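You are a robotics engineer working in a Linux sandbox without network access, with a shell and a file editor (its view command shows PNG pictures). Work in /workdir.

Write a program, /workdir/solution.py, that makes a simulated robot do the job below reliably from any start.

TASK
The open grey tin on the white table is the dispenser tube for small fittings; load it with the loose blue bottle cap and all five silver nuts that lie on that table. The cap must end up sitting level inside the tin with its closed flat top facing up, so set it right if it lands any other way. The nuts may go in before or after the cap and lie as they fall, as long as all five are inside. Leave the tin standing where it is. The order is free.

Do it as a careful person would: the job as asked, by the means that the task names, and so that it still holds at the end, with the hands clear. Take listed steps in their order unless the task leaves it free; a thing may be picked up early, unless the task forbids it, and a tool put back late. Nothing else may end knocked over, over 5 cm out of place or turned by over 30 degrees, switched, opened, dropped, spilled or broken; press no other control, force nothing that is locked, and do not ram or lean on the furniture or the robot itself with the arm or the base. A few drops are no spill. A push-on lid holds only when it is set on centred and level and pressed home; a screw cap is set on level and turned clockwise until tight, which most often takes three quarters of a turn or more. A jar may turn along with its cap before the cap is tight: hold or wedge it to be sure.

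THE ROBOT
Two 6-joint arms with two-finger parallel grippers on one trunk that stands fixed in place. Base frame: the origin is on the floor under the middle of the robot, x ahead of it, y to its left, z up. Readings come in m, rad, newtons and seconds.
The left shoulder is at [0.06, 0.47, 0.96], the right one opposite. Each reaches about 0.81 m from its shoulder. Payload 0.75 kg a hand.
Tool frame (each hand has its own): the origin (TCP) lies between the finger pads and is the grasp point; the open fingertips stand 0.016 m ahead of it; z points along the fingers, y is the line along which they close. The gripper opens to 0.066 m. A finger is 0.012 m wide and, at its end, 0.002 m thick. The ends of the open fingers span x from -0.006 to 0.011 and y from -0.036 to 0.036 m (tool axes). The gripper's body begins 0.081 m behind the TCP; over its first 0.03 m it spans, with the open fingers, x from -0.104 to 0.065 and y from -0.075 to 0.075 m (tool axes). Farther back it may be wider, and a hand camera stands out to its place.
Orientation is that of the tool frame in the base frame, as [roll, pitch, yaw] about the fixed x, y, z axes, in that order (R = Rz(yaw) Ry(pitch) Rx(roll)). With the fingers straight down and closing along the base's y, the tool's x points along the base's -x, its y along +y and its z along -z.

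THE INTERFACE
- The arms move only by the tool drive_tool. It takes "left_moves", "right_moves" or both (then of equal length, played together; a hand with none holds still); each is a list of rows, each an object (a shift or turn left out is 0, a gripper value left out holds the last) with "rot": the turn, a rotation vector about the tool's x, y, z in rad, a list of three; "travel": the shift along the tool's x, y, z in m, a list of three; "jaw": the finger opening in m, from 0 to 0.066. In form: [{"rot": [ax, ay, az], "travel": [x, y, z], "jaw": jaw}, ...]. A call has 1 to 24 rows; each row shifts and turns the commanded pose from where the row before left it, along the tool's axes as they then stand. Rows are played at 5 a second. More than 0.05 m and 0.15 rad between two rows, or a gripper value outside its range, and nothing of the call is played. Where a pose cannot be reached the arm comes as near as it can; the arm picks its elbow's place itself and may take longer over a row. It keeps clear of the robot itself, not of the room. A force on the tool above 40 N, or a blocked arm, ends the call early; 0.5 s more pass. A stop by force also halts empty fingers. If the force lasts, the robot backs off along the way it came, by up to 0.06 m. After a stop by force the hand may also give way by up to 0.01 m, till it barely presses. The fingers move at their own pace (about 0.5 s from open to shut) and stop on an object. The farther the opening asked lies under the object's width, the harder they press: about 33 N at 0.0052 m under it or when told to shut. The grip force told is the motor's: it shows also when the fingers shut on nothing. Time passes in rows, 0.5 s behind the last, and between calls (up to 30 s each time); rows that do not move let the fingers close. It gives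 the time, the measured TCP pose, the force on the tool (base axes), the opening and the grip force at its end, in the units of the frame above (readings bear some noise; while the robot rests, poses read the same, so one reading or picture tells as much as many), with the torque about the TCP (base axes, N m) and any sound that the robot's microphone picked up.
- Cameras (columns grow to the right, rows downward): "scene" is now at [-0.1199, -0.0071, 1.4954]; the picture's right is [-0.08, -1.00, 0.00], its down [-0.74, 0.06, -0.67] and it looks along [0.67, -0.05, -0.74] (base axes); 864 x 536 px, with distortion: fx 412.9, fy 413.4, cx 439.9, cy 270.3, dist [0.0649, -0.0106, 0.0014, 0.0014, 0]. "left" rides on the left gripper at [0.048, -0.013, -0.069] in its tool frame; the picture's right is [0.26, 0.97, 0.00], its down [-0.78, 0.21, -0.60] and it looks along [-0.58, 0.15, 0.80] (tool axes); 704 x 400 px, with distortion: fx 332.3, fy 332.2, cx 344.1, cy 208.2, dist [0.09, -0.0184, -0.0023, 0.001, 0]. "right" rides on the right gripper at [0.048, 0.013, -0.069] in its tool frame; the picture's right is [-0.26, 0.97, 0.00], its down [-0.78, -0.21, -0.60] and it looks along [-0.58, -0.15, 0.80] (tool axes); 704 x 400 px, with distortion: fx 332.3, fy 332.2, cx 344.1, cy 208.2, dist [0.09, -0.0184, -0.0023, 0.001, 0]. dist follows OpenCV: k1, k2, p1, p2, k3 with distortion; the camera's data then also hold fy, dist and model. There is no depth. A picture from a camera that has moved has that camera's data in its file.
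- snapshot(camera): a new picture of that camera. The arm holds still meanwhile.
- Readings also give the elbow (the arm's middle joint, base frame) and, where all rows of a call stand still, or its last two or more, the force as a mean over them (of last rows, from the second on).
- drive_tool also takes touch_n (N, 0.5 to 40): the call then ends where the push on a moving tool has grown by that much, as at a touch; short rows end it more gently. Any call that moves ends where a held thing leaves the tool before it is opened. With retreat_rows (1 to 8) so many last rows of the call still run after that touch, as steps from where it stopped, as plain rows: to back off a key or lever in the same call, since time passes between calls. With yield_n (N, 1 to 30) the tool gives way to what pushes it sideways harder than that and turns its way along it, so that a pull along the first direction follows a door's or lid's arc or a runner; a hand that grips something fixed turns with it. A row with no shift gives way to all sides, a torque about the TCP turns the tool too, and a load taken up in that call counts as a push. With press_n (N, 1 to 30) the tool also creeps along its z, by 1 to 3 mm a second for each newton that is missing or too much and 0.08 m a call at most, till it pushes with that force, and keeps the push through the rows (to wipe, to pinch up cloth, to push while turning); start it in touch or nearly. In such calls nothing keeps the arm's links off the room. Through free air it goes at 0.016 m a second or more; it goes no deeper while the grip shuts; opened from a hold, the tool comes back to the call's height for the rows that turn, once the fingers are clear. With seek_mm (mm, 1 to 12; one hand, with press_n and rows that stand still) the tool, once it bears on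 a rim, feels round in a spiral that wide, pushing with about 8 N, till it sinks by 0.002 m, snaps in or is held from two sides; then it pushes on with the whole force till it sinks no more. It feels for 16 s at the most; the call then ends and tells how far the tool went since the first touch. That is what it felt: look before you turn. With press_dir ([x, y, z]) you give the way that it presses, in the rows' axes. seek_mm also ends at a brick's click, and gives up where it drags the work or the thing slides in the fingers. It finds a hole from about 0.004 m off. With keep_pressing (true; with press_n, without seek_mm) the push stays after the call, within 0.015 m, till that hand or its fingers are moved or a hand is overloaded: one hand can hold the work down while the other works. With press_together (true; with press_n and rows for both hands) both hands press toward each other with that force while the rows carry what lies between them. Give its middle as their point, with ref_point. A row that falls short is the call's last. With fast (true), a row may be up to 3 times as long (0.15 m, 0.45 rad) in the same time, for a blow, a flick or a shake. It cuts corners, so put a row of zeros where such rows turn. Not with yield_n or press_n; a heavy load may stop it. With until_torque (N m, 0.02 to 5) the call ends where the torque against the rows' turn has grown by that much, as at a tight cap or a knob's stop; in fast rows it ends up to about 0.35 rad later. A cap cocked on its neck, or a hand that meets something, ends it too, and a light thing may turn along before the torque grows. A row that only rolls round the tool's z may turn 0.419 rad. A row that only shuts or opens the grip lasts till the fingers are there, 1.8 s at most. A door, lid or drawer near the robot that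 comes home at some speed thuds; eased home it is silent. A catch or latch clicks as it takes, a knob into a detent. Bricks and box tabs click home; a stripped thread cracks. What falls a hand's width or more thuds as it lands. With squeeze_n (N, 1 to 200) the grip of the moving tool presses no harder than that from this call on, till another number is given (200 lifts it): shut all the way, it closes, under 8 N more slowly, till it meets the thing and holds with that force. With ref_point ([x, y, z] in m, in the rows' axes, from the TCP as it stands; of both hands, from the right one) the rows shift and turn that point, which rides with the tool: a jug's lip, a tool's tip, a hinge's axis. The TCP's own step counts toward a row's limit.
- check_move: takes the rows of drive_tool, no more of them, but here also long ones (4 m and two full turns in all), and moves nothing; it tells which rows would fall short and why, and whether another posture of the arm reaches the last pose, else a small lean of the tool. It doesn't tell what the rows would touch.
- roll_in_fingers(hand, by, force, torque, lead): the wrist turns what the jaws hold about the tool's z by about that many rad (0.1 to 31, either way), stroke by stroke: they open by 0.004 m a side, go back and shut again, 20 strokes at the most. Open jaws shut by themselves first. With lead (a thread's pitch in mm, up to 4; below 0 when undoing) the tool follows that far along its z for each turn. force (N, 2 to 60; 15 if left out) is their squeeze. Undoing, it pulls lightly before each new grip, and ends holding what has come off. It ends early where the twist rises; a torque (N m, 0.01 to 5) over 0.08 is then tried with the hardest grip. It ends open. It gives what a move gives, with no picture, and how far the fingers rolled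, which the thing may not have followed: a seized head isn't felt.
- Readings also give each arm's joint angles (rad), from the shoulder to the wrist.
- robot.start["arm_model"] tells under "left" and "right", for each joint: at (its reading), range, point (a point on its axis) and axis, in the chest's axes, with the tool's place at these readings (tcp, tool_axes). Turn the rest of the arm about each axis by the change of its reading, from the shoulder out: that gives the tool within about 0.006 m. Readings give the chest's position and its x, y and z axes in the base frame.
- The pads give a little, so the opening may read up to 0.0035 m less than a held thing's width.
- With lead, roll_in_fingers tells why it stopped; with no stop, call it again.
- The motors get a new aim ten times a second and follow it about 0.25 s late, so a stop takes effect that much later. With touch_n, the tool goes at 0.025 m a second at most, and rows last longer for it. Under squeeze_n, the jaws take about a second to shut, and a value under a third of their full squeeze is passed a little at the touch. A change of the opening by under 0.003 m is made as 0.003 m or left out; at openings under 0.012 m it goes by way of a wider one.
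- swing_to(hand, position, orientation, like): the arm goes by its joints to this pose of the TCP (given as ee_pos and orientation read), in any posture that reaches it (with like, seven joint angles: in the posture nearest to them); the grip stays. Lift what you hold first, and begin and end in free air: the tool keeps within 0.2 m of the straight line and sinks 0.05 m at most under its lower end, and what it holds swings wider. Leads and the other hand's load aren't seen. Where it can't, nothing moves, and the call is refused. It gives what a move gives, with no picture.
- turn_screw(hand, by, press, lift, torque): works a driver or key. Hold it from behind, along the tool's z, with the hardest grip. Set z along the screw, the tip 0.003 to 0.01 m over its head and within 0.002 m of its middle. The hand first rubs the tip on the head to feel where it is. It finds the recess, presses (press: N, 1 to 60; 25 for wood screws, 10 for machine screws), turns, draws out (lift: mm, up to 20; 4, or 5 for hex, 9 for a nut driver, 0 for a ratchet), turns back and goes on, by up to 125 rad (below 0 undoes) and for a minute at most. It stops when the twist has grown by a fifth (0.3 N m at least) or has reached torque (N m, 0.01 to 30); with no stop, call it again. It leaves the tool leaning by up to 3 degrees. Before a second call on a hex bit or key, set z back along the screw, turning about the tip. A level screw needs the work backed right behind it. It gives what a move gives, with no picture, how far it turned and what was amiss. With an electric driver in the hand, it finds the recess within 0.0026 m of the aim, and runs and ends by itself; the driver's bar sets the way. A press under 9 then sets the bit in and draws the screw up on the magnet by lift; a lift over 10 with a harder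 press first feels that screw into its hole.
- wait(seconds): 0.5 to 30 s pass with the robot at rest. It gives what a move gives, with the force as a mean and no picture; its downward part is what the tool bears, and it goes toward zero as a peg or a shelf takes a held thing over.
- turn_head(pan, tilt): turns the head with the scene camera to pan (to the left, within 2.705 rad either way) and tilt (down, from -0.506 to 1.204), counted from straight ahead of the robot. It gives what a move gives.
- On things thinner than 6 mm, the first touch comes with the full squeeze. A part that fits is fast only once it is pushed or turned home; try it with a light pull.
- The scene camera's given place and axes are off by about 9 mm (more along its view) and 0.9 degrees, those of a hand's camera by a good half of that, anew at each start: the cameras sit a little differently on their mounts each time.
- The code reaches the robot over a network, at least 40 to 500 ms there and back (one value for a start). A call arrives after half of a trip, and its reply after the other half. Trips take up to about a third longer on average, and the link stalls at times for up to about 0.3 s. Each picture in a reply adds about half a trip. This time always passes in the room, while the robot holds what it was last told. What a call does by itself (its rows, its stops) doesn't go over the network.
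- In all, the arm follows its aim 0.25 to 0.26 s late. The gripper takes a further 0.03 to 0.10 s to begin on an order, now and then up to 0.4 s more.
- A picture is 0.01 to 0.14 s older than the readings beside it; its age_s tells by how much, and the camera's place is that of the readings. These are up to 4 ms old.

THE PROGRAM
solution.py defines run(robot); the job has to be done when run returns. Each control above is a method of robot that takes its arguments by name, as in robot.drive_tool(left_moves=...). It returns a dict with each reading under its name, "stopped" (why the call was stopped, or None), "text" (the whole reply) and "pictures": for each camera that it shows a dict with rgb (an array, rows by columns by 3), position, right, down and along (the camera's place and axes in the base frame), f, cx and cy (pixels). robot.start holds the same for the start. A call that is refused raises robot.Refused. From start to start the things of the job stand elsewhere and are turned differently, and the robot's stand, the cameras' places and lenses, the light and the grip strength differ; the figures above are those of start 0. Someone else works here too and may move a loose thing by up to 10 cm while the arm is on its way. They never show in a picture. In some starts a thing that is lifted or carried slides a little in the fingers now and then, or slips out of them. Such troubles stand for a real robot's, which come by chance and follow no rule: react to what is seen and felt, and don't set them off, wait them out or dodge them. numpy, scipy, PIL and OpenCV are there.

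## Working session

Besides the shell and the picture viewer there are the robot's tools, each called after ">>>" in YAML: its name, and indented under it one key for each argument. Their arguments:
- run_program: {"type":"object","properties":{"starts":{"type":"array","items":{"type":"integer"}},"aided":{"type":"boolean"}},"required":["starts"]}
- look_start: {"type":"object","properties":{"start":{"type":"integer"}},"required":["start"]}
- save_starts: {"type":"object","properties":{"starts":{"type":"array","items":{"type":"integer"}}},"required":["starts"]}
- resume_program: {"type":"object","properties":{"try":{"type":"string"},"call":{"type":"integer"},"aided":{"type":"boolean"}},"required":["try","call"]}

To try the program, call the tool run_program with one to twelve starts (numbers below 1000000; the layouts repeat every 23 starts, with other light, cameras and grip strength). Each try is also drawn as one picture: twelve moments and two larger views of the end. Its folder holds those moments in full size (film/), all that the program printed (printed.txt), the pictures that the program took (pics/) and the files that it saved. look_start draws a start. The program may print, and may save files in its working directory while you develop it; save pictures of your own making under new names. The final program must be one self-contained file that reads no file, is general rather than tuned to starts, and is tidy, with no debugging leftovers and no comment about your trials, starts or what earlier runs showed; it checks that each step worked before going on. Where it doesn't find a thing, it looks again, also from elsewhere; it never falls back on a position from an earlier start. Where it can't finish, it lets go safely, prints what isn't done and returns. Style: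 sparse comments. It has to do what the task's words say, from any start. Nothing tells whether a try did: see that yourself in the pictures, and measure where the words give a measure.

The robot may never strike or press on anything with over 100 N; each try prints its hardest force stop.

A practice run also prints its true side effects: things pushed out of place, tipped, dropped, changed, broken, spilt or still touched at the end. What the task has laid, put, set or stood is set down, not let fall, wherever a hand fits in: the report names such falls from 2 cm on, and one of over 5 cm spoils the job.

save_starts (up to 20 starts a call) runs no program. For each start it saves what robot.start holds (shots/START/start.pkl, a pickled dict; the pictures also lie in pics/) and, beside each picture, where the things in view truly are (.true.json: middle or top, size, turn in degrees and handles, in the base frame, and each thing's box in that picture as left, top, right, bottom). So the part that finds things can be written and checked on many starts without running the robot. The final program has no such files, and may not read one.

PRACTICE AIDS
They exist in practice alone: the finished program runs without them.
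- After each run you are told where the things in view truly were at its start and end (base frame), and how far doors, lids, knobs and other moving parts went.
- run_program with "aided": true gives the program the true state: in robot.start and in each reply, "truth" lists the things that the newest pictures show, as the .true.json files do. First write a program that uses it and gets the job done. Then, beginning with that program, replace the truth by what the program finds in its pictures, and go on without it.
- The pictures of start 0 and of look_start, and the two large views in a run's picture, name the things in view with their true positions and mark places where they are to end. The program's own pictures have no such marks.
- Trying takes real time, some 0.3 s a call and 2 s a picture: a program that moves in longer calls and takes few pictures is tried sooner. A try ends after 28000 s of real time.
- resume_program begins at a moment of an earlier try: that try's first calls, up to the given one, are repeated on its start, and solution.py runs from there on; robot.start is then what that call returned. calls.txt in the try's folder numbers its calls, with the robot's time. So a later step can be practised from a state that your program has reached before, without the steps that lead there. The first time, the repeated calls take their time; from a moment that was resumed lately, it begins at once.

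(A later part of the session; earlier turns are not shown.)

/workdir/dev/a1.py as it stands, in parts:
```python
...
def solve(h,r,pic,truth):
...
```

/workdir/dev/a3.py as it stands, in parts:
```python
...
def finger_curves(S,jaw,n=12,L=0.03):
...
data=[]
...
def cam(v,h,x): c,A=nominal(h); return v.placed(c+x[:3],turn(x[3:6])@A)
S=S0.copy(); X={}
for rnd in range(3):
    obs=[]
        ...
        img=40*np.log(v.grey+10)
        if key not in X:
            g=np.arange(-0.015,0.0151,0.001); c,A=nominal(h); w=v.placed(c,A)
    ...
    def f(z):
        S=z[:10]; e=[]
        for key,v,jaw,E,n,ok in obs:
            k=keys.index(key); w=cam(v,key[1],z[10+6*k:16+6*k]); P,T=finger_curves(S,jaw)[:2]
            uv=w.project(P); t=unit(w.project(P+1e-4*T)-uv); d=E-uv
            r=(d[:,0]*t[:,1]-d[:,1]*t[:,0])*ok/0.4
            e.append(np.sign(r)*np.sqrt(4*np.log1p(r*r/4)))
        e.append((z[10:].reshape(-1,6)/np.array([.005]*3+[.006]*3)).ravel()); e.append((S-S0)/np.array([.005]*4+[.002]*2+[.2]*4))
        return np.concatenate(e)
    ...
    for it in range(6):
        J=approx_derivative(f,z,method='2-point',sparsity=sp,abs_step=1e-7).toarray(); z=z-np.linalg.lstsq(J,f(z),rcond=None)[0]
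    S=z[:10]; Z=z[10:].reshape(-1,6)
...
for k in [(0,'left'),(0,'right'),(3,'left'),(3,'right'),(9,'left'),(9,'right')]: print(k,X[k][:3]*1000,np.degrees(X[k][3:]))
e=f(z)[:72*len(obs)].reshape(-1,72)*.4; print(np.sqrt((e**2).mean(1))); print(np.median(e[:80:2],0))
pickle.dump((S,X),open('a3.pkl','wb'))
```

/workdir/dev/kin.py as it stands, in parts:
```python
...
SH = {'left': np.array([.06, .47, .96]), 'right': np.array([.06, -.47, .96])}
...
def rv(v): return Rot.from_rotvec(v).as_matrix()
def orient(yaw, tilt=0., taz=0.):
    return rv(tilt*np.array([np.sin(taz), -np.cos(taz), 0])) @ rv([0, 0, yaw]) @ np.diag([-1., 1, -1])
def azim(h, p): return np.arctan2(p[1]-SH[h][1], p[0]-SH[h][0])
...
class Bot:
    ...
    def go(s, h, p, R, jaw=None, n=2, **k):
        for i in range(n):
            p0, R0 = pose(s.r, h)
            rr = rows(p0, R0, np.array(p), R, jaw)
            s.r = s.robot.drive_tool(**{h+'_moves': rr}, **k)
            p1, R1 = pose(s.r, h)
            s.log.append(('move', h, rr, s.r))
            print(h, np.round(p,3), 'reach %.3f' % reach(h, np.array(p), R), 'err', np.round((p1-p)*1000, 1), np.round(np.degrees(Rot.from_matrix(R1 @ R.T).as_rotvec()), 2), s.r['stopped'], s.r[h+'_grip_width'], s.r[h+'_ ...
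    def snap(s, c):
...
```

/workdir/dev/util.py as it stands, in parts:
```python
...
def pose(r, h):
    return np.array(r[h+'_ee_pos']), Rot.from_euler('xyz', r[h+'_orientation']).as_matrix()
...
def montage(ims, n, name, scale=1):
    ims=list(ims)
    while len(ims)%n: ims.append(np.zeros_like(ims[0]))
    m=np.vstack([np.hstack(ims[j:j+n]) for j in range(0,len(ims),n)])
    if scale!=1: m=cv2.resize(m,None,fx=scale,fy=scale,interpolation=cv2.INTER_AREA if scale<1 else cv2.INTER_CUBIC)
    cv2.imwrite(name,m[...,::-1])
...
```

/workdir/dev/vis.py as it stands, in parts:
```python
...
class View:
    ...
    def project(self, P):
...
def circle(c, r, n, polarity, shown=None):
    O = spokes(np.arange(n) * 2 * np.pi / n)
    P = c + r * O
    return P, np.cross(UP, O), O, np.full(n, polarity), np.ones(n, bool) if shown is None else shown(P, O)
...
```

```bash
cd /workdir/dev; sed -i 's/^S0=np.array.*/S0=np.array([0.0096,0.016,-0.002,0.016,0.0003,0.001,0.21,0.41,0.37,0.1])/; s/range(3):$/range(5):/' a3.py; python3 a3.py; cat >> a3.py <<'EOF'
ims=[]
for key,pic,jaw in [data[k] for k in (2,3,5,19,81,82)]:
    v=View(pic); w=cam(v,key[1],X[key]); P=finger_curves(S,jaw)[0]; uv=w.project(P)
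    for k in (12,48):
        c=np.round(uv[k:k+12].mean(0)); im=cv2.resize(cv2.getRectSubPix((255*(v.rgb/255)**.6).astype(np.uint8),(71,71),tuple(c)),None,fx=4,fy=4,interpolation=cv2.INTER_CUBIC)
        for u in uv: cv2.circle(im,tuple(int(round(a)) for a in (u-c+35.5)*4-.5),1,(255,0,0),-1)
        ims.append(im)
montage(ims,6,'z.png')
EOF
python3 a3.py >/dev/null
```

```text
[ 15.46   9.48 -15.    18.93   2.22 -10.12] [0.22 0.39 0.63 0.28] rms 1.4780540211081459
[ 0.59  0.6   0.58  0.6   0.09  0.49  4.23 13.18  5.88  3.11]
[ 15.    15.44 -12.74  16.09   2.18 -12.61] [0.22 0.38 0.45 0.15] rms 0.4320807879140004
[0.57 0.61 0.59 0.62 0.1  0.25 2.7  9.05 6.59 3.58]
[ 15.62  13.63 -11.19  13.26   1.22 -12.68] [0.21 0.42 0.36 0.1 ] rms 0.37927373239724416
[ 0.57  0.6   0.58  0.61  0.1   0.31  3.93 14.69  5.35  2.79]
[ 15.67  13.36 -10.98  12.93   1.07 -11.7 ] [0.21 0.42 0.36 0.1 ] rms 0.38360293436166293
[ 0.57  0.61  0.58  0.61  0.1   0.27  3.49 12.62  5.5   2.84]
[ 16.76  10.71  -9.26  10.27  -0.01 -11.91] [0.21 0.42 0.35 0.1 ] rms 0.381318204103585
[ 0.57  0.61  0.59  0.61  0.1   0.27  3.3  11.83  5.29  2.73]
mean [ 0.31 -0.03  0.19 -0.07  0.03  0.72] sd [5.61 4.03 7.73 5.4  3.88 8.51] max [13.46  9.97 22.61 13.22  9.36 21.21]
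(0, 'left') [-6.79 -0.8  20.4 ] [ 0.11  0.31 -0.45]
(0, 'right') [-2.34 -3.01  1.72] [ 0.21 -0.2   0.89]
(3, 'left') [ 0.08 -2.24  6.86] [ 0.31 -0.06 -1.22]
(3, 'right') [-6.34  7.21  0.74] [-0.25 -0.21  0.03]
(9, 'left') [-0.33 -7.48  1.2 ] [-0.07  0.08  0.22]
(9, 'right') [ 5.73 -3.21  1.94] [0.03 0.21 0.14]
[0.27 0.33 0.28 0.27 0.41 0.36 0.41 0.06 0.52 0.36 0.45 0.37 0.25 0.38 0.35 0.41 0.3  0.11 0.32 0.4  0.31 0.43 0.55 0.45 0.3  0.17 0.31 0.47 0.43 0.31 0.51 0.42 0.35 0.33 0.38 0.4  0.36 0.48 0.35
 0.38 0.37 0.34 0.39 0.45 0.28 0.28 0.39 0.38 0.25 0.44 0.48 0.39 0.25 0.39 0.22 0.05 0.18 0.21 0.21 0.48 0.23 0.51 0.04 0.25 0.4  0.35 0.43 0.31 0.37 0.22 0.2  0.47 0.31 0.49 0.47 0.33 0.3  0.52
 0.43 0.35 0.49 0.59 0.7 ]
[ 0.    0.    0.    0.    0.    0.    0.    0.    0.    0.    0.    0.    0.    0.    0.    0.    0.    0.    0.   -0.14  0.    0.    0.    0.    0.    0.    0.    0.    0.    0.    0.    0.    0.
  0.    0.    0.    0.    0.    0.    0.    0.    0.    0.    0.    0.    0.    0.    0.    0.    0.   -0.    0.   -0.02  0.    0.62  0.    0.    0.    0.    0.    0.    0.    0.    0.    0.    0.
  0.    0.    0.    0.    0.    0.  ]
```

View /workdir/dev/z.png

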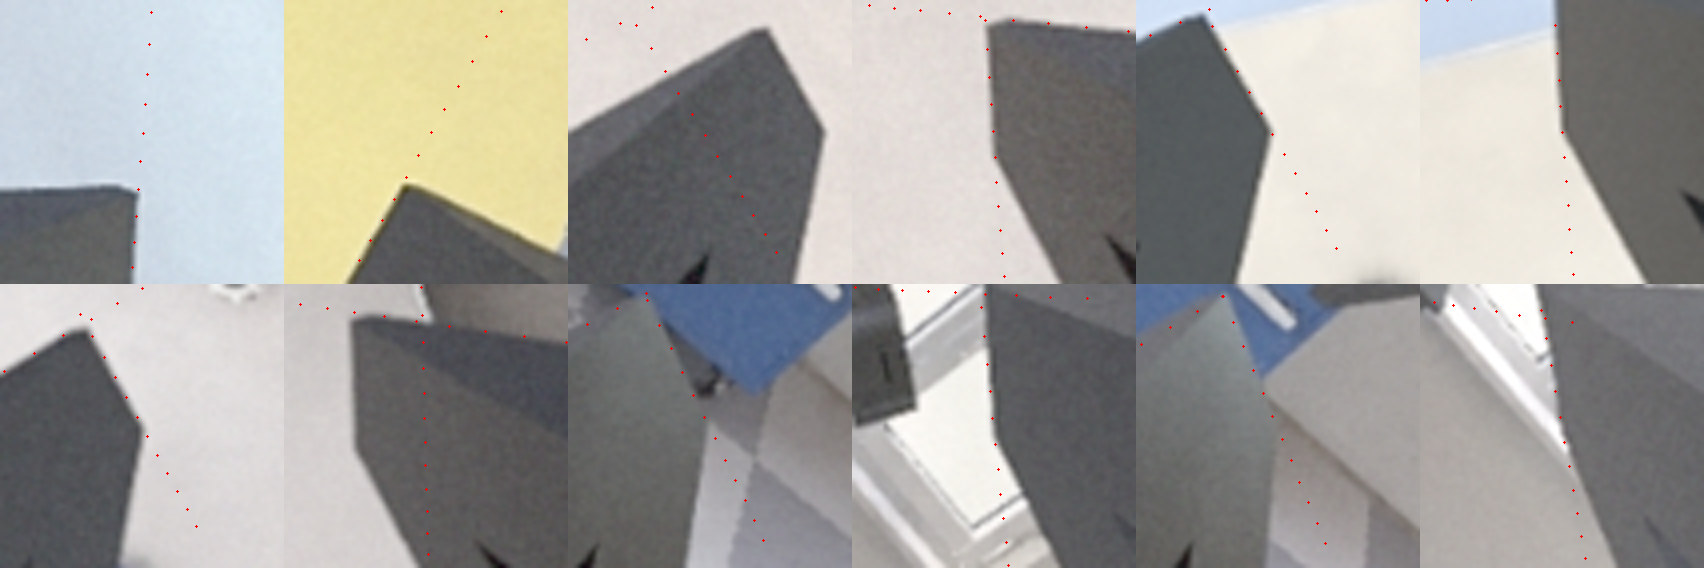

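```bash
cd /workdir/dev; python3 - <<'EOF'
s=open('a3.py').read()
s=s.replace("e.append(np.sign(r)*np.sqrt(4*np.log1p(r*r/4)))","e.append(r)")
s=s.replace("[.005]*4+[.002]*2+[.2]*4","[.002]*4+[.001,.00001]+[.1]*4")
s=s.replace("S0=np.array([0.0096,0.016,-0.002,0.016,0.0003,0.001,","S0=np.array([0.009,0.016,-0.002,0.016,0.0003,0.0015,")
s=s.replace("z=z-np.linalg.lstsq(J,f(z),rcond=None)[0]","e=f(z); W=np.ones(N); W[:72*len(obs)]=1/(1+(e[:72*len(obs)]/3)**2); z=z-np.linalg.solve(J.T@(W[:,None]*J),J.T@(W*e))")
s=s.replace("if key not in X:","if key not in X or (rnd in (1,2) and jaw>0.06):")
s=s.replace("print(np.sqrt((e**2).mean(1))); print(np.median(e[:80:2],0))","print(np.median(abs(e),1)); print(np.median(e[:80:2],0))")
open('a3.py','w').write(s)
EOF
python3 a3.py
```

```text
[ 9.39 15.16 -0.61 15.22 -0.04  1.51] [0.2  0.43 0.34 0.09] rms 0.4315644110701711
[0.52 0.53 0.52 0.53 0.03 0.01 1.66 4.82 2.79 1.37]
[ 9.4  15.14 -0.6  15.2  -0.05  1.51] [0.2  0.43 0.34 0.09] rms 0.3690781689542466
[0.52 0.53 0.52 0.53 0.03 0.01 1.66 4.81 2.82 1.39]
[ 9.41 15.12 -0.59 15.19 -0.06  1.51] [0.2  0.43 0.34 0.09] rms 0.3773539399614183
[0.52 0.53 0.52 0.53 0.03 0.01 1.66 4.8  2.82 1.39]
[ 9.41 15.12 -0.59 15.18 -0.06  1.51] [0.2  0.43 0.34 0.09] rms 0.37689829293451327
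[0.52 0.53 0.52 0.53 0.03 0.01 1.66 4.8  2.82 1.39]
[ 9.4  15.13 -0.6  15.2  -0.06  1.51] [0.2  0.43 0.34 0.09] rms 0.3733758590126429
[0.52 0.53 0.52 0.53 0.03 0.01 1.66 4.8  2.82 1.39]
mean [-0.14 -0.07  0.13 -0.12 -0.01  0.43] sd [4.64 2.7  4.23 4.4  4.87 6.15] max [12.63  6.59  9.37 11.8  16.33 21.16]
(0, 'left') [-3.2  -1.14 -3.09] [ 0.22  0.43 -0.12]
(0, 'right') [-6.7  -4.66  6.  ] [-0.38  0.   -0.22]
(3, 'left') [-1.88 -4.75  7.7 ] [-0.    0.09 -0.48]
(3, 'right') [-8.84 -1.32  3.52] [-0.15 -0.39 -0.24]
(9, 'left') [ 7.1  -6.59 -4.7 ] [-0.04  0.27  1.21]
(9, 'right') [ 5.51 -0.28  1.42] [-0.01 -0.04  0.21]
[0.07 0.1  0.06 0.08 0.09 0.07 0.08 0.08 0.07 0.06 0.07 0.08 0.09 0.06 0.08 0.08 0.09 0.07 0.15 0.09 0.08 0.07 0.07 0.07 0.06 0.08 0.07 0.08 0.07 0.07 0.1  0.06 0.08 0.07 0.07 0.07 0.13 0.08 0.05
 0.09 0.06 0.06 0.1  0.06 0.08 0.07 0.07 0.05 0.06 0.06 0.06 0.07 0.07 0.06 0.08 0.08 0.06 0.06 0.07 0.07 0.08 0.06 0.07 0.07 0.06 0.06 0.08 0.06 0.09 0.07 0.06 0.07 0.06 0.06 0.08 0.05 0.06 0.08
 0.07 0.09 0.08 0.17 0.18]
[-0.12 -0.09 -0.07 -0.05 -0.03  0.    0.02  0.   -0.03  0.02  0.01  0.07 -0.15 -0.11 -0.09 -0.07 -0.09 -0.02  0.    0.03  0.03  0.08  0.07  0.07  0.12  0.06  0.05  0.07  0.03  0.02  0.04  0.   -0.
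 -0.02 -0.03 -0.03 -0.14 -0.12 -0.11 -0.06 -0.06 -0.05 -0.01 -0.    0.02  0.08  0.07  0.11 -0.06 -0.05 -0.03 -0.03 -0.02 -0.01  0.    0.04  0.04  0.02  0.04  0.05  0.02  0.06  0.04  0.03  0.02  0.04
  0.01  0.01 -0.02 -0.   -0.03 -0.03]
```

View /workdir/dev/z.png

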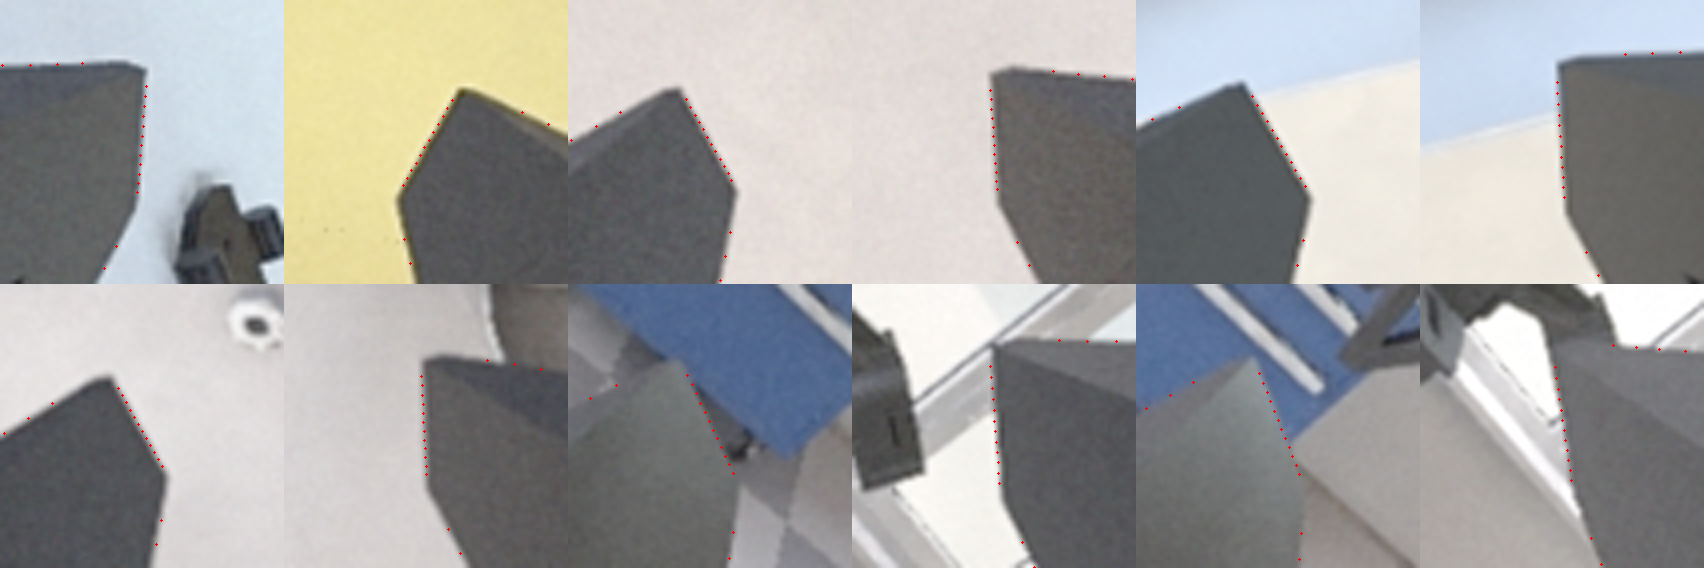

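```bash
cd /workdir/dev; cat > a4.py <<'EOF'
from util import *
from kin import *
np.set_printoptions(precision=1,suppress=True,linewidth=200)
A,B,Lt=0.30594,0.3,0.2
def Rz(a): return rv([0,0,a])
def ik(h,p,R):
    v=p-Lt*R[:,2]-SH[h]; az=np.arctan2(v[1],v[0]); r=np.hypot(v[0],v[1]); D=np.linalg.norm(v); el=np.arctan2(v[2],r)
    up=el+np.arccos((A*A+D*D-B*B)/(2*A*D)); fo=el-np.arccos((B*B+D*D-A*A)/(2*B*D))
    F=Rz(az)@rv([0,-fo,0]); M=F.T@R@np.array([[0,0,1],[0,1,0],[-1,0,0.]]).T.T
    M=F.T@np.c_[R[:,2],R[:,1],-R[:,0]]
    a,b,c=Rot.from_matrix(M).as_euler('XYX')
    return np.array([az,np.pi/2-0.1974-up,up-fo+0.1974,a,b,c])
if __name__=='__main__':
 for st in (0,3,9):
  L=pickle.load(open(f'../runs/005_start{st}/log.pkl','rb'))
  for h in ('left','right'):
    p,R=pose(L[0][1],h); out=[]; qp=ik(h,p,R)
    for e in L:
        if e[0]=='move' and e[1]==h:
            for row in e[2]: p=p+R@row['travel']; R=R@rv(row['rot'])
            qm=ik(h,*pose(e[3],h)); qc=ik(h,p,R)
            out.append((qc-qm,qm-qp,e[3][h+'_ft_force'],qm-np.array(e[3][h+'_joint angles'])[[0,1,3,4,5,6]])); qp=qm
    if st==0 and h=='right':
        for o in out: print('lag',o[0]*1000,'moved',o[1]*1000,o[2])
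        print(o[3]*1000)
    lag=np.array([o[0] for o in out]); mv=np.array([o[1] for o in out])
    print(st,h,'f',np.array([(np.median(lag[mv[:,j]>.02,j])-np.median(lag[mv[:,j]<-.02,j]))/2 for j in (0,1,2,4,5)])*1000,'mid',np.array([(np.median(lag[mv[:,j]>.02,j])+np.median(lag[mv[:,j]<-.02,j]))/2 for j in (0,1,2,4,5)])*1000)
EOF
python3 a4.py 2>&1 | grep -v -i warn
```

```text
0 left f [ 4.8 20.4  8.5  5.7  6.8] mid [  1.5 -18.4  -4.3  -4.3  -1.4]
lag [  9.  -16.6  12.2  -8.8  -9.7   9.9] moved [-1048.   -620.    872.7     6.9  -249.6 -1048.3] [9.5, 0.7, 9.0]
lag [  9.3  25.4 -19.7  -1.4  -4.4  -3.4] moved [ 912.7  135.    47.8  -19.4 -187.8   22.8] [-5.6, -8.0, -6.6]
lag [  2.4  23.7 -21.5   4.2  -0.8  -0.6] moved [  3.9  22.7 -24.3   4.9  -7.5 -15.5] [-6.7, -8.9, -7.3]
lag [  2.6  32.8 -48.7   2.6  19.3   5.7] moved [  -6.9  376.  -453.1    7.3   75.1   -2.9] [-9.4, -11.2, -10.3]
lag [  5.3  22.5 -32.9   1.   17.9  10.1] moved [ -2.8  15.6 -29.1   0.   11.5   1.2] [-10.5, -13.3, -9.8]
lag [  8.3 -14.3   2.   -5.4 -10.   11.2] moved [   1.2 -175.8  405.     1.7 -457.3    5. ] [10.4, 11.1, 5.1]
lag [  5.2 -13.7  -3.4  -1.2  -4.    7. ] moved [  4.9 -32.6  31.2  -8.  -29.6   4.1] [10.2, 11.8, 6.2]
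lag [  5.8  18.6 -22.2  -6.9  12.6  -1.2] moved [  -5.6  313.7 -554.4   12.3  473.4 -698.1] [-11.8, -13.9, -9.4]
lag [  6.9  18.8 -21.2  -4.3  11.    2.4] moved [  0.8  31.5 -16.5 -10.2  15.7 -10.4] [-11.8, -13.6, -9.7]
lag [  1.5  13.  -14.8  -2.4   5.2  -6. ] moved [   6.4  193.3 -311.3    0.4   52.9 -788.6] [-15.9, -19.6, -13.2]
lag [ 1.   1.1  4.8 -3.7 -5.5 -6. ] moved [-4.7  0.3 -1.2  3.5 -1.4 -7.6] [-5.5, -6.1, -3.6]
lag [ -0.9 -14.5  14.2  -0.5  -9.6  -7.2] moved [   1.3    0.3   48.3   -3.  -285.6 -698.6] [8.5, 11.9, 9.1]
lag [ -0.1 -28.2  12.8  -3.5  -8.5  -5.3] moved [-2.6 -2.2 11.4  4.7 -5.5 -3.4] [15.2, 19.6, 10.7]
lag [  1.7 -34.9   7.2  -2.8  -5.8  -3.9] moved [  -1.    -7.2    4.6   -3.7   -1.8 -499.3] [12.7, 16.9, 6.3]
lag [  2.6 -24.7 -10.5  -1.2   6.   -1. ] moved [  1.1 -16.8  12.2  -1.   -9.1  -1.6] [11.5, 13.5, 4.5]
lag [  1.5 -29.6   7.9  -2.6 -10.8   4.3] moved [   1.6 -241.9  527.     3.4 -574.4   -2.4] [12.7, 14.9, 5.4]
lag [  0.2 -24.4   0.3  -1.7  -5.6   0.8] moved [  0.4  -7.3  20.9  -2.7 -19.7   8.9] [13.4, 15.1, 5.0]
lag [ 0.4  6.  -4.5 -0.   1.9  5.4] moved [  -1.4  231.5 -598.7   -0.4  877.9 1691.2] [-14.6, -18.7, -14.0]
lag [ 0.5 14.  -5.9 -0.7  5.2  1.8] moved [-0.1 23.9 -5.3  2.2  4.4  8.6] [-1.6, -2.6, 1.3]
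lag [ -2.1 -27.4   4.6   1.2  -1.7   7. ] moved [   3.  -133.3  284.4   -2.6  -33.4 1691.6] [14.6, 20.0, 9.6]
lag [  0.3 -27.1   0.9  -1.5   1.1   8.9] moved [ -5.1 -40.8  12.3   4.3  -8.9   3.1] [14.0, 17.3, 8.5]
lag [  3.2  15.6 -19.5  -0.5  11.   10.3] moved [  -1.3  139.2 -276.8   -4.2   35.1  799.5] [-13.6, -18.3, -12.4]
lag [ 4.6  3.   3.1  0.8 -4.1  2. ] moved [  2.   55.7 -44.4   0.7  25.9  10.4] [-14.7, -19.2, -12.5]
lag [  1.4 -21.7   2.9  -1.   -0.2 -11.6] moved [    5.1  -317.1   467.4     2.9   -64.5 -1494.3] [13.6, 15.3, 8.6]
lag [ -1.6 -25.8   0.2   1.    2.7  -7.2] moved [ -0.8 -20.8   2.6  -3.6   1.2 -18.5] [7.3, 9.9, 0.5]
lag [ 15.8  -2.6 -17.3 -15.4  10.2  16.6] moved [-954.5 -564.   460.4   36.9   96.6  -47.1] [5.0, 0.1, -1.6]
[ 0.8 -1.8 -0.2  0.3 -0.5  2.3]
0 right f [-1.6 19.4 11.5  8.6  5.1] mid [10.8 -2.3 -9.   1.6  1.1]
3 left f [-3.8 19.1  9.7  3.9  4.6] mid [-9.8 -5.4 -4.6 -1.  -0.8]
3 right f [-4.4 16.6  7.   6.4  4.1] mid [ 7.1 -5.7 -5.6  3.8  0.9]
9 left f [ 3.1 21.9 12.7  7.   6.2] mid [  8.1 -18.3  -4.6   0.6   3.5]
9 right f [-4.4 20.2  8.2  2.6  7.3] mid [10.4 -6.7 -2.5 -1.1 -1.1]
```

```bash
cd /workdir/dev; cat > a5.py <<'EOF'
from a4 import *
import warnings; warnings.simplefilter('ignore')
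def fk(h,q):
    up=np.pi/2-0.1974-q[1]; fo=up-(q[2]-0.1974)
    Z=Rz(q[0]); W=SH[h]+Z@np.array([A*np.cos(up)+B*np.cos(fo),0,A*np.sin(up)+B*np.sin(fo)])
    M=Z@rv([0,-fo,0])@Rot.from_euler('XYX',q[3:]).as_matrix()
    R=np.c_[-M[:,2],M[:,1],M[:,0]]
    return W+Lt*R[:,2],R
def jac(h,q):
    p,R=fk(h,q); J=np.zeros((6,6))
    for i in range(6):
        e=np.zeros(6); e[i]=1e-6; p2,R2=fk(h,q+e); J[:,i]=np.r_[p2-p,Rot.from_matrix(R2@R.T).as_rotvec()]/1e-6
    return J
if __name__=='__main__':
 for st in (0,3,9):
  L=pickle.load(open(f'../runs/005_start{st}/log.pkl','rb'))
  for h in ('left','right'):
    M=[e for e in L if e[0]=='move' and e[1]==h]
    qm=np.array([ik(h,*pose(e[3],h)) for e in M]); tau=np.array([jac(h,q).T@np.r_[e[3][h+'_ft_force'],e[3][h+'_moment']] for q,e in zip(qm,M)])
    def lags(x):
        p,R=pose(L[0][1],h); p=p+x[:3]; R=rv(x[3:6])@R; out=[]
        for e in M:
            for row in e[2]: p=p+R@row['travel']; R=R@rv(row['rot'])
            out.append(np.nan_to_num(ik(h,p,R)))
        return np.array(out)-qm
    def f(x): return (lags(x)+tau*x[6:]/100).ravel()
    s=least_squares(f,np.zeros(12),loss='soft_l1',f_scale=0.003)
    print(st,h,s.x[:6]*1000,'comp',s.x[6:]*10,'res',np.std(s.fun.reshape(-1,6),0)*1000)
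    if st==0 and h=='right':
        for a,b,c in zip(lags(s.x),tau,np.diff(np.vstack([qm[:1],qm]),axis=0)): print(a*1000,np.round(b,2).tolist(),c*1000)
EOF
python3 a5.py
```

```text
0 left [ 2.1 -2.2  1.2 13.9 -2.8 -1.9] comp [ 5.  -0.2  0.3  7.2  0.1 54.9] res [ 5.4 16.3 11.8  4.6  9.6  6.1]
0 right [ 1.7  0.5 -2.8 -2.   3.4  1. ] comp [ 1.6 -7.8  1.9 11.5 -1.5 71.3] res [ 5.1 15.5 11.   4.5  7.3  7.8]
[ 12.4 -10.7  15.  -10.9 -15.   11.8] [0.11, 0.04, -3.22, 0.09, -1.45, 0.06] [0. 0. 0. 0. 0. 0.]
[  5.1  30.6 -16.5  -0.   -9.1  -8.3] [-0.19, 1.0, 3.99, -0.02, 2.34, 0.01] [ 912.7  135.    47.8  -19.4 -187.8   22.8]
[ -1.6  28.9 -18.4   5.7  -5.5  -5.5] [-0.15, 1.11, 4.47, -0.17, 2.66, 0.08] [  3.9  22.7 -24.3   4.9  -7.5 -15.5]
[ -0.1  37.8 -45.8   4.1  15.1   2.3] [0.19, 1.87, 4.78, -0.0, 2.57, -0.02] [  -6.9  376.  -453.1    7.3   75.1   -2.9]
[  2.6  27.4 -30.    2.5  13.6   6.7] [-0.08, 1.29, 4.84, -0.1, 2.98, 0.05] [ -2.8  15.6 -29.1   0.   11.5   1.2]
[  5.2  -8.5   4.   -2.8 -14.2   6.9] [-0.49, -0.5, -4.64, -0.13, -2.98, -0.0] [   1.2 -175.8  405.     1.7 -457.3    5. ]
[ 1.9 -7.9 -1.2  1.5 -8.4  2.6] [-0.24, -0.59, -4.87, -0.03, -2.89, -0.01] [  4.9 -32.6  31.2  -8.  -29.6   4.1]
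[  3.4  23.7 -19.5  -5.3   8.5  -4.3] [0.27, 1.57, 5.0, 0.26, 3.4, 0.02] [  -5.6  313.7 -554.4   12.3  473.4 -698.1]
[  4.6  23.9 -18.8  -2.9   7.1  -0.6] [0.3, 1.88, 5.03, 0.26, 3.24, 0.04] [  0.8  31.5 -16.5 -10.2  15.7 -10.4]
[ -0.6  17.7 -11.7  -0.7   1.   -8.6] [0.11, 3.26, 6.22, -0.03, 4.82, 0.08] [   6.4  193.3 -311.3    0.4   52.9 -788.6]
[-1.1  5.9  7.9 -2.  -9.7 -8.6] [0.22, 0.66, 1.76, -0.04, 1.51, 0.04] [-4.7  0.3 -1.2  3.5 -1.4 -7.6]
[ -3.   -9.4  16.7   1.8 -13.5  -9.7] [0.37, -2.97, -4.38, 0.08, -2.91, 0.01] [   1.3    0.3   48.3   -3.  -285.6 -698.6]
[ -2.3 -23.2  15.5  -1.1 -12.4  -7.8] [0.15, -2.75, -6.14, 0.1, -4.96, 0.0] [-2.6 -2.2 11.4  4.7 -5.5 -3.4]
[ -0.4 -30.   10.1  -0.4  -9.9  -6.5] [0.28, -1.02, -4.53, 0.03, -4.36, 0.02] [  -1.    -7.2    4.6   -3.7   -1.8 -499.3]
[  0.4 -20.   -7.4   1.3   1.8  -3.6] [-0.28, -0.23, -3.42, -0.08, -3.52, -0.04] [  1.1 -16.8  12.2  -1.   -9.1  -1.6]
[ -0.9 -23.7   9.4   1.3 -14.5   0.1] [-0.41, -0.7, -5.27, -0.12, -3.55, 0.01] [   1.6 -241.9  527.     3.4 -574.4   -2.4]
[ -2.2 -18.5   1.7   2.3  -9.3  -3.5] [-0.58, -0.3, -5.11, -0.09, -3.43, 0.01] [  0.4  -7.3  20.9  -2.7 -19.7   8.9]
[-1.8 10.5 -1.   1.8 -2.5  2.8] [-0.05, 3.42, 6.22, -0.04, 4.6, -0.04] [  -1.4  231.5 -598.7   -0.4  877.9 1691.2]
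[-1.6 18.8 -2.9  1.   1.1 -0.7] [-0.12, -0.98, -0.02, 0.01, 0.63, -0.05] [-0.1 23.9 -5.3  2.2  4.4  8.6]
[ -4.4 -22.2   6.9   2.7  -5.6   4. ] [0.44, -1.4, -6.06, 0.09, -4.45, -0.01] [   3.  -133.3  284.4   -2.6  -33.4 1691.6]
[ -2.2 -22.1   3.6   0.   -3.    5.8] [-0.06, -0.81, -5.27, -0.09, -4.06, -0.03] [ -5.1 -40.8  12.3   4.3  -8.9   3.1]
[  1.   20.1 -15.9   1.2   6.6   7.6] [-0.37, 2.69, 5.67, -0.07, 4.39, -0.02] [  -1.3  139.2 -276.8   -4.2   35.1  799.5]
[ 2.5  7.8  6.2  2.5 -8.3 -0.5] [-0.21, 3.04, 5.89, -0.15, 4.62, -0.02] [  2.   55.7 -44.4   0.7  25.9  10.4]
[ -1.4 -16.6   5.8   0.5  -4.4 -15.1] [-0.57, -0.61, -5.21, -0.14, -3.71, 0.05] [    5.1  -317.1   467.4     2.9   -64.5 -1494.3]
[ -4.5 -20.9   3.3   2.5  -1.6 -10.7] [0.13, 1.07, -2.33, 0.2, -2.87, 0.04] [ -0.8 -20.8   2.6  -3.6   1.2 -18.5]
[ 19.7   3.2 -14.4 -17.6   4.8  18.7] [-0.03, 0.91, -0.52, -0.0, -1.41, 0.07] [-954.5 -564.   460.4   36.9   96.6  -47.1]
3 left [ 0.3  0.4  1.2 -5.3 -2.5 -1.2] comp [ 5.  -3.3  1.8  2.  -0.4 62.4] res [ 4.  16.   8.1  3.5  7.6  5.6]
3 right [ 0.   0.  -0.5  3.  -0.5  0.5] comp [ 5.6 -2.9  1.2 -5.7  0.2 46.4] res [ 4.3 13.1  8.8  4.4  7.5  5.1]
9 left [ 1.8 -3.  -0.1 13.3 -4.2 -2.4] comp [ 5.2 -5.   2.1  0.3 -1.  38.9] res [ 5.9 13.9  8.3  5.2  8.1  7.6]
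9 right [-0.9 -1.7  3.4  6.9 -2.8 -0.8] comp [ 5.9 -1.3  1.8 -8.2 -0.9 71.7] res [ 2.3 18.2  8.5  3.6  4.3  4.5]
```

```bash
cd /workdir; sed -i "s/^            print(h, np.round/            if 0: print(h, np.round/" dev/kin.py; cat dev/kin.py > solution.py; cat >> solution.py <<'EOF'
def run(robot):
    b = Bot(robot); h = 'right'
    out = open('steps.txt', 'w')
    p = np.array([0.43, -0.17, 1.0]); az = azim(h, p)
    b.go(h, p + [0, 0, 0.08], orient(az), n=1)
    b.go(h, p, orient(az), n=3)
    p0, R0 = pose(b.r, h); cmd = np.zeros(3)
    def step(t, n=1, **k):
        nonlocal cmd
        b.r = robot.drive_tool(right_moves=[dict(travel=list(np.array(t) / 1000 / n))] * n, **k); cmd = cmd + t
        p1, R1 = pose(b.r, h)
        print('cmd', cmd, 'at', np.round(R0.T @ (p1 - p0) * 1000, 1), 'rot', np.round(Rot.from_matrix(R0.T @ R1).as_rotvec() * 1000), b.r[h + '_ft_force'], b.r['stopped'], file=out, flush=True)
    for ax, n in ((2, 8), (0, 5), (1, 4)):
        for s in (1, -1):
            for i in range(n): step(np.eye(3)[ax] * 2 * s)
    for i in range(2):
        step([0, 0, 30]); step([0, 0, -30])
    for i in range(2):
        step([40, 0, 0]); step([-40, 0, 0])
    step([0, 0, 30], 6); step([0, 0, -30], 6)
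    step([0, 0, 90], 18, touch_n=4)
    step([0, 0, 0]); step([0, 0, 0]); step([0, 0, -2]); step([0, 0, -2]); step([0, 0, -4]); step([0, 0, -4]); step([0, 0, -4]); step([0, 0, -4])
    step([0, 0, 30], 10, touch_n=8)
    print(b.r['text'], p0, file=out)
    step([0, 0, 0]); step([0, 0, -30])
    for r in (0.585, 0.59, 0.595, 0.6, 0.603):
        p1, R1 = pose(b.r, h)
        q = SH[h] + np.array([np.cos(az), np.sin(az), 0]) * np.sqrt(r * r - 0.23 ** 2) + [0, 0, 0.03]
        print(r, robot.check_move(right_moves=[dict(travel=list(R1.T @ (q - p1)))])['text'], file=out)
EOF
```

```text
(no output)
```

>>> run_program:
  starts: [0]
  aided: true

```text
start 0: the program ran to its end; ended at 69 s after 65 calls; force stops 0; side effects: none; picture: runs/006_start0/film.png
truly, at the start (base frame, m): cap middle [0.53, 0.09, 0.933], turned -90.0 degrees; nut middle [0.366, 0.164, 0.924], turned 54.0 degrees; spares tin middle [0.404, -0.036, 0.96], turned -149.0 degrees; nut middle [0.586, -0.17, 0.924], turned 18.0 degrees; nut middle [0.334, -0.141, 0.924], turned 179.0 degrees; nut middle [0.532, 0.16, 0.924], turned -70.0 degrees; nut middle [0.577, -0.205, 0.924], turned -99.0 degrees
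truly, at the end (base frame, m): cap middle [0.53, 0.09, 0.933], turned -90.0 degrees; nut middle [0.366, 0.164, 0.924], turned 54.0 degrees; spares tin middle [0.404, -0.036, 0.96], turned -149.0 degrees; nut middle [0.586, -0.17, 0.924], turned 18.0 degrees; nut middle [0.334, -0.141, 0.924], turned 179.0 degrees; nut middle [0.532, 0.16, 0.924], turned -70.0 degrees; nut middle [0.577, -0.205, 0.924], turned -99.0 degrees; square adapter plate middle [0.663, -0.447, 0.929], turned -92.0 degrees
```

```bash
cd /workdir; cat runs/006_start0/steps.txt | grep -v -E '^(left_|chest|head)'
```

```text
cmd [0. 0. 2.] at [ 0.7  0.7 -0.5] rot [ 0.  1. -0.] [17.5, 13.6, 3.9] None
cmd [0. 0. 4.] at [1.1 0.7 1.9] rot [ 0.  1. -0.] [16.1, 12.2, 4.0] None
cmd [0. 0. 6.] at [1.  0.8 2.7] rot [0. 0. 0.] [15.9, 11.8, 5.0] None
cmd [0. 0. 8.] at [1.6 0.9 5.4] rot [-0.  1. -2.] [15.9, 13.1, 4.4] None
cmd [ 0.  0. 10.] at [2.1 0.8 7.4] rot [-0.  1. -2.] [16.2, 11.7, 3.7] None
cmd [ 0.  0. 12.] at [1.9 0.8 9.6] rot [ 0. -1.  0.] [15.1, 12.9, 5.4] None
cmd [ 0.  0. 14.] at [ 1.9  0.8 10.6] rot [ 0. -1.  0.] [14.6, 13.7, 4.5] None
cmd [ 0.  0. 16.] at [ 1.9  0.8 11.9] rot [ 0. -2.  0.] [14.9, 11.6, 4.1] None
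cmd [ 0.  0. 14.] at [ 2.4  0.7 12.9] rot [ 0. -1.  0.] [7.4, 6.4, -2.6] None
cmd [ 0.  0. 12.] at [ 2.6  0.7 12.6] rot [ 0. -1.  0.] [4.1, 3.1, -4.6] None
cmd [ 0.  0. 10.] at [ 3.2  0.7 10.9] rot [ 0.  3. -0.] [-2.4, -1.7, -7.6] None
cmd [0. 0. 8.] at [3.8 0.8 9.9] rot [ 0.  5. -0.] [-0.9, -2.6, -8.7] None
cmd [0. 0. 6.] at [3.4 1.4 7.2] rot [ 0.  5. -0.] [-1.1, -2.2, -7.8] None
cmd [0. 0. 4.] at [3.6 1.4 5.7] rot [ 0.  5. -0.] [0.2, -1.4, -7.8] None
cmd [0. 0. 2.] at [3.6 1.6 4.1] rot [-0.  6. -0.] [-0.7, -0.2, -8.0] None
cmd [0. 0. 0.] at [3.2 1.2 0.8] rot [ 0.  3. -0.] [-2.0, -1.5, -8.0] None
cmd [2. 0. 0.] at [ 3.3  1.1 -0.5] rot [ 0.  1. -0.] [16.1, 13.5, 3.5] None
cmd [4. 0. 0.] at [ 4.6  0.9 -1.7] rot [ 0.  1. -0.] [16.5, 13.7, 3.8] None
cmd [6. 0. 0.] at [ 7.   1.  -2.4] rot [ 0.  3. -0.] [17.1, 14.1, 4.8] None
cmd [8. 0. 0.] at [ 9.2  0.9 -3.1] rot [ 0.  3. -0.] [18.2, 13.6, 4.8] None
cmd [10.  0.  0.] at [11.2  0.9 -2.2] rot [ 0.  3. -0.] [17.3, 14.0, 3.0] None
cmd [8. 0. 0.] at [11.7  1.  -2.6] rot [ 0.  3. -0.] [-3.1, -2.6, -7.0] None
cmd [6. 0. 0.] at [10.1  0.8 -5. ] rot [ 0. -4.  0.] [-5.5, -3.9, -6.2] None
cmd [4. 0. 0.] at [ 8.2  0.8 -7.9] rot [ -0. -13.   0.] [-8.2, -6.8, -6.8] None
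cmd [2. 0. 0.] at [  7.    0.9 -10.2] rot [ -0. -20.   0.] [-11.1, -8.1, -7.8] None
cmd [0. 0. 0.] at [  5.4   0.9 -13.4] rot [ -0. -25.   0.] [-13.0, -11.9, -7.2] None
cmd [0. 2. 0.] at [  5.    1.4 -14.1] rot [  0. -26.   0.] [-14.1, -12.6, -7.6] None
cmd [0. 4. 0.] at [  4.5   2.7 -14.5] rot [  0. -28.   0.] [-14.0, -12.0, -6.4] None
cmd [0. 6. 0.] at [  4.7   5.8 -14.1] rot [  0. -26.   0.] [-12.4, -12.2, -6.5] None
cmd [0. 8. 0.] at [  4.4   7.7 -14.6] rot [  0. -28.   0.] [-8.9, -8.8, -4.7] None
cmd [0. 6. 0.] at [  4.3   8.  -14.7] rot [  0. -26.   0.] [-13.4, -10.0, -5.7] None
cmd [0. 4. 0.] at [  3.9   4.8 -15.5] rot [  0. -29.   2.] [-16.0, -12.0, -6.9] None
cmd [0. 2. 0.] at [  3.7   3.3 -15.8] rot [  0. -29.   2.] [-3.8, -2.6, -0.7] None
cmd [0. 0. 0.] at [  3.6   1.4 -15.7] rot [  0. -29.   2.] [-10.5, -8.1, -3.7] None
cmd [ 0.  0. 30.] at [1.3 1.7 9.5] rot [  0. -34.   2.] [1.4, 1.3, 5.7] None
cmd [0. 0. 0.] at [ 3.6  1.5 -9. ] rot [  0. -16.   2.] [-9.7, -8.2, -6.7] None
cmd [ 0.  0. 30.] at [ 1.8  1.5 10.7] rot [  0. -32.   2.] [2.5, 2.7, 5.8] None
cmd [0. 0. 0.] at [ 3.9  3.  -7.8] rot [  0. -15.   0.] [-8.4, -6.6, -6.3] None
cmd [40.  0.  0.] at [41.2  2.8 -4.8] rot [ 2. -2.  0.] [13.0, 10.3, 3.8] None
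cmd [0. 0. 0.] at [  9.6   2.3 -18.5] rot [  0. -28.   2.] [-14.0, -9.3, -6.4] None
cmd [40.  0.  0.] at [41.9  1.9 -7.7] rot [ 2. -2.  1.] [13.3, 11.3, 4.3] None
cmd [0. 0. 0.] at [  7.3   2.4 -16.2] rot [  0. -28.   2.] [-13.4, -10.8, -6.6] None
cmd [ 0.  0. 30.] at [ 1.9  1.5 10.2] rot [  0. -33.   2.] [2.3, 2.3, 5.7] None
cmd [0. 0. 0.] at [ 3.9  1.2 -9. ] rot [  2. -17.   2.] [-9.9, -6.5, -7.2] None
cmd [ 0.  0. 90.] at [ 3.5  1.2 -7.5] rot [  2. -20.   2.] [-2.5, -2.5, -3.8] stopped in row 3 (right hand): the force on the tool changed by as much as was asked; the commanded pose now lies on the row's line, as far along as the tool got
cmd [ 0.  0. 90.] at [ 3.8  1.1 -7.7] rot [  2. -18.   2.] [-7.3, -6.5, -5.3] None
cmd [ 0.  0. 90.] at [ 3.7  1.1 -7.9] rot [  2. -18.   2.] [-6.0, -5.1, -5.3] None
cmd [ 0.  0. 88.] at [ 4.2  0.9 -9.3] rot [  1. -15.   2.] [-9.3, -6.6, -7.7] None
cmd [ 0.  0. 86.] at [ 4.5  0.9 -9.6] rot [  1. -15.   2.] [-3.7, -2.8, -4.6] None
cmd [ 0.  0. 82.] at [  4.8   1.1 -14.2] rot [  1. -13.   2.] [-7.5, -6.2, -7.5] None
cmd [ 0.  0. 78.] at [  5.2   1.  -17. ] rot [ 2. -9.  2.] [-7.5, -6.3, -8.0] None
cmd [ 0.  0. 74.] at [  4.5   1.1 -22.5] rot [  1. -13.   2.] [-8.4, -7.1, -7.0] None
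cmd [ 0.  0. 70.] at [  5.1   1.  -25.1] rot [  2. -11.   2.] [-8.3, -6.3, -8.3] None
cmd [  0.   0. 100.] at [  3.7   0.9 -24. ] rot [  1. -18.   1.] [-0.4, -0.7, -1.8] stopped in row 4 (right hand): the force on the tool changed by as much as was asked; the commanded pose now lies on the row's line, as far along as the tool got
time: 65.0
right_ee_pos: [0.4265, -0.171, 1.0236]
right_orientation: [-3.137, 0.019, -2.462]
right_ft_force: [-0.4, -0.7, -1.8]
right_moment: [0.22, -0.32, 0.01]
right_grip_width: 0.0661
right_grip_force: 0.1
right_joint angles: [0.686, 0.391, 0.0, 1.15, -0.005, 1.581, 0.007]
right_elbow: [0.191, -0.3629, 1.215]
right joints allow a turn about the tool's z of: [2.967, -2.967]
stopped in row 4 (right hand): the force on the tool changed by as much as was asked; the commanded pose now lies on the row's line, as far along as the tool got [ 0.43   -0.1694  0.9996]
cmd [  0.   0. 100.] at [  3.7   0.9 -24.1] rot [  1. -18.   1.] [0.4, -0.2, -1.7] None
cmd [ 0.  0. 70.] at [  5.1   1.2 -55.4] rot [  2. -23.   2.] [-12.2, -10.8, -7.9] None
0.585 every row is in reach
0.59 every row is in reach
0.595 every row is in reach
0.6 every row is in reach
0.603 every row is in reach
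```

```bash
cd /workdir/dev; cat > a6.py <<'EOF'
from a5 import *
import re
h='right'; p0=np.array([.43,-.1694,.9996]); R0=orient(azim(h,p0))
qp=None
for l in open('../runs/006_start0/steps.txt'):
    if not l.startswith('cmd') or 'stopped' in l: break
    a=[np.array(x.split(),float) for x in re.findall(r'\[([^\]]*)\]',l)[:3]]
    qc=ik(h,p0+R0@a[0]/1000,R0); qm=ik(h,p0+R0@a[1]/1000,R0@rv(a[2]/1000))
    if qp is not None: print(a[0],'lag',((qc-qm)*1000)[[0,1,2,4]],'moved',((qm-qp)*1000)[[0,1,2,4]])
    qp=qm
EOF
python3 a6.py | awk 'NR%2==1 || NR>33'
```

```text
[0. 0. 4.] lag [-1.5  3.9  0.9 -5.7] moved [ 0.  -1.2  9.9 -8.7]
[0. 0. 8.] lag [-1.9  6.  -0.8 -6.2] moved [ 0.2 -1.  10.6 -8.6]
[ 0.  0. 12.] lag [-1.7  8.6 -5.7 -1.9] moved [ 0.  -0.2  7.7 -9.5]
[ 0.  0. 16.] lag [-1.7 10.  -2.1 -5.8] moved [ 0.  -0.4  5.  -5.6]
[ 0.  0. 12.] lag [ -1.5  10.4 -18.6   9.2] moved [ 0.  -0.8  0.3  0.5]
[0. 0. 8.] lag [ -1.7  10.2 -22.6   7.4] moved [ 0.2 -1.  -1.7  4.7]
[0. 0. 4.] lag [ -3.    9.7 -21.    6.4] moved [ 0.  -1.1 -3.3  4.4]
[0. 0. 0.] lag [ -2.5  10.  -18.5   5.5] moved [-0.8 -1.4 -8.8  7.2]
[4. 0. 0.] lag [-1.9  1.8  2.8 -5.6] moved [-0.4 -5.2  4.2  1. ]
[8. 0. 0.] lag [ -1.9   2.8   5.9 -11.7] moved [-0.2 -8.5 11.  -2.5]
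[8. 0. 0.] lag [ -2.1  12.2 -10.4  -4.8] moved [ 0.2 -2.   1.7  0.2]
[4. 0. 0.] lag [ -1.7  27.2 -16.2   2.1] moved [-0.  -0.  -9.6  0.6]
[0. 0. 0.] lag [ -1.9  41.6 -21.    4.4] moved [ -0.    2.1 -13.8   6.7]
[0. 4. 0.] lag [  2.6  40.6 -15.7   3.1] moved [ 2.8  0.4 -1.9 -0.5]
[0. 8. 0.] lag [  0.3  40.1 -14.7   2.6] moved [ 4.1 -0.3 -1.2 -0.5]
[0. 4. 0.] lag [-1.9 39.  -9.9 -0.1] moved [-6.8 -1.  -1.1 -0.9]
[0. 0. 0.] lag [-3.  37.8 -7.4 -1.4] moved [-4.1  0.4 -0.2 -0.1]
[ 0.  0. 30.] lag [ -3.6  38.    8.1 -12.1] moved [  0.6   9.1  70.1 -84.1]
[0. 0. 0.] lag [ -3.2  27.4 -13.3   1.9] moved [ -0.4   1.3 -64.2  80.8]
[ 0.  0. 30.] lag [ -3.2  38.    4.1 -10.1] moved [  0.   -1.3  68.1 -82.8]
[0. 0. 0.] lag [ -6.4  27.7 -17.7   5.1] moved [  3.2   1.1 -63.7  79.7]
[40.  0.  0.] lag [ -7.4   7.3   5.5 -10.7] moved [   1.  -126.1  200.6  -61.6]
[0. 0. 0.] lag [ -5.   60.3 -32.9   0.6] moved [  -2.4   93.5 -185.5   66. ]
[40.  0.  0.] lag [ -5.3  10.7  10.2 -18.9] moved [  0.3 -96.9 180.8 -57.9]
[0. 0. 0.] lag [ -5.2  51.4 -26.8   3.4] moved [  -0.1  105.8 -186.9   55. ]
[ 0.  0. 30.] lag [ -3.2  39.3   3.8 -10.1] moved [ -2.   21.3  55.  -81.4]
[0. 0. 0.] lag [ -3.4  29.3 -16.4   4. ] moved [  0.2   0.7 -65.4  80.8]
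```

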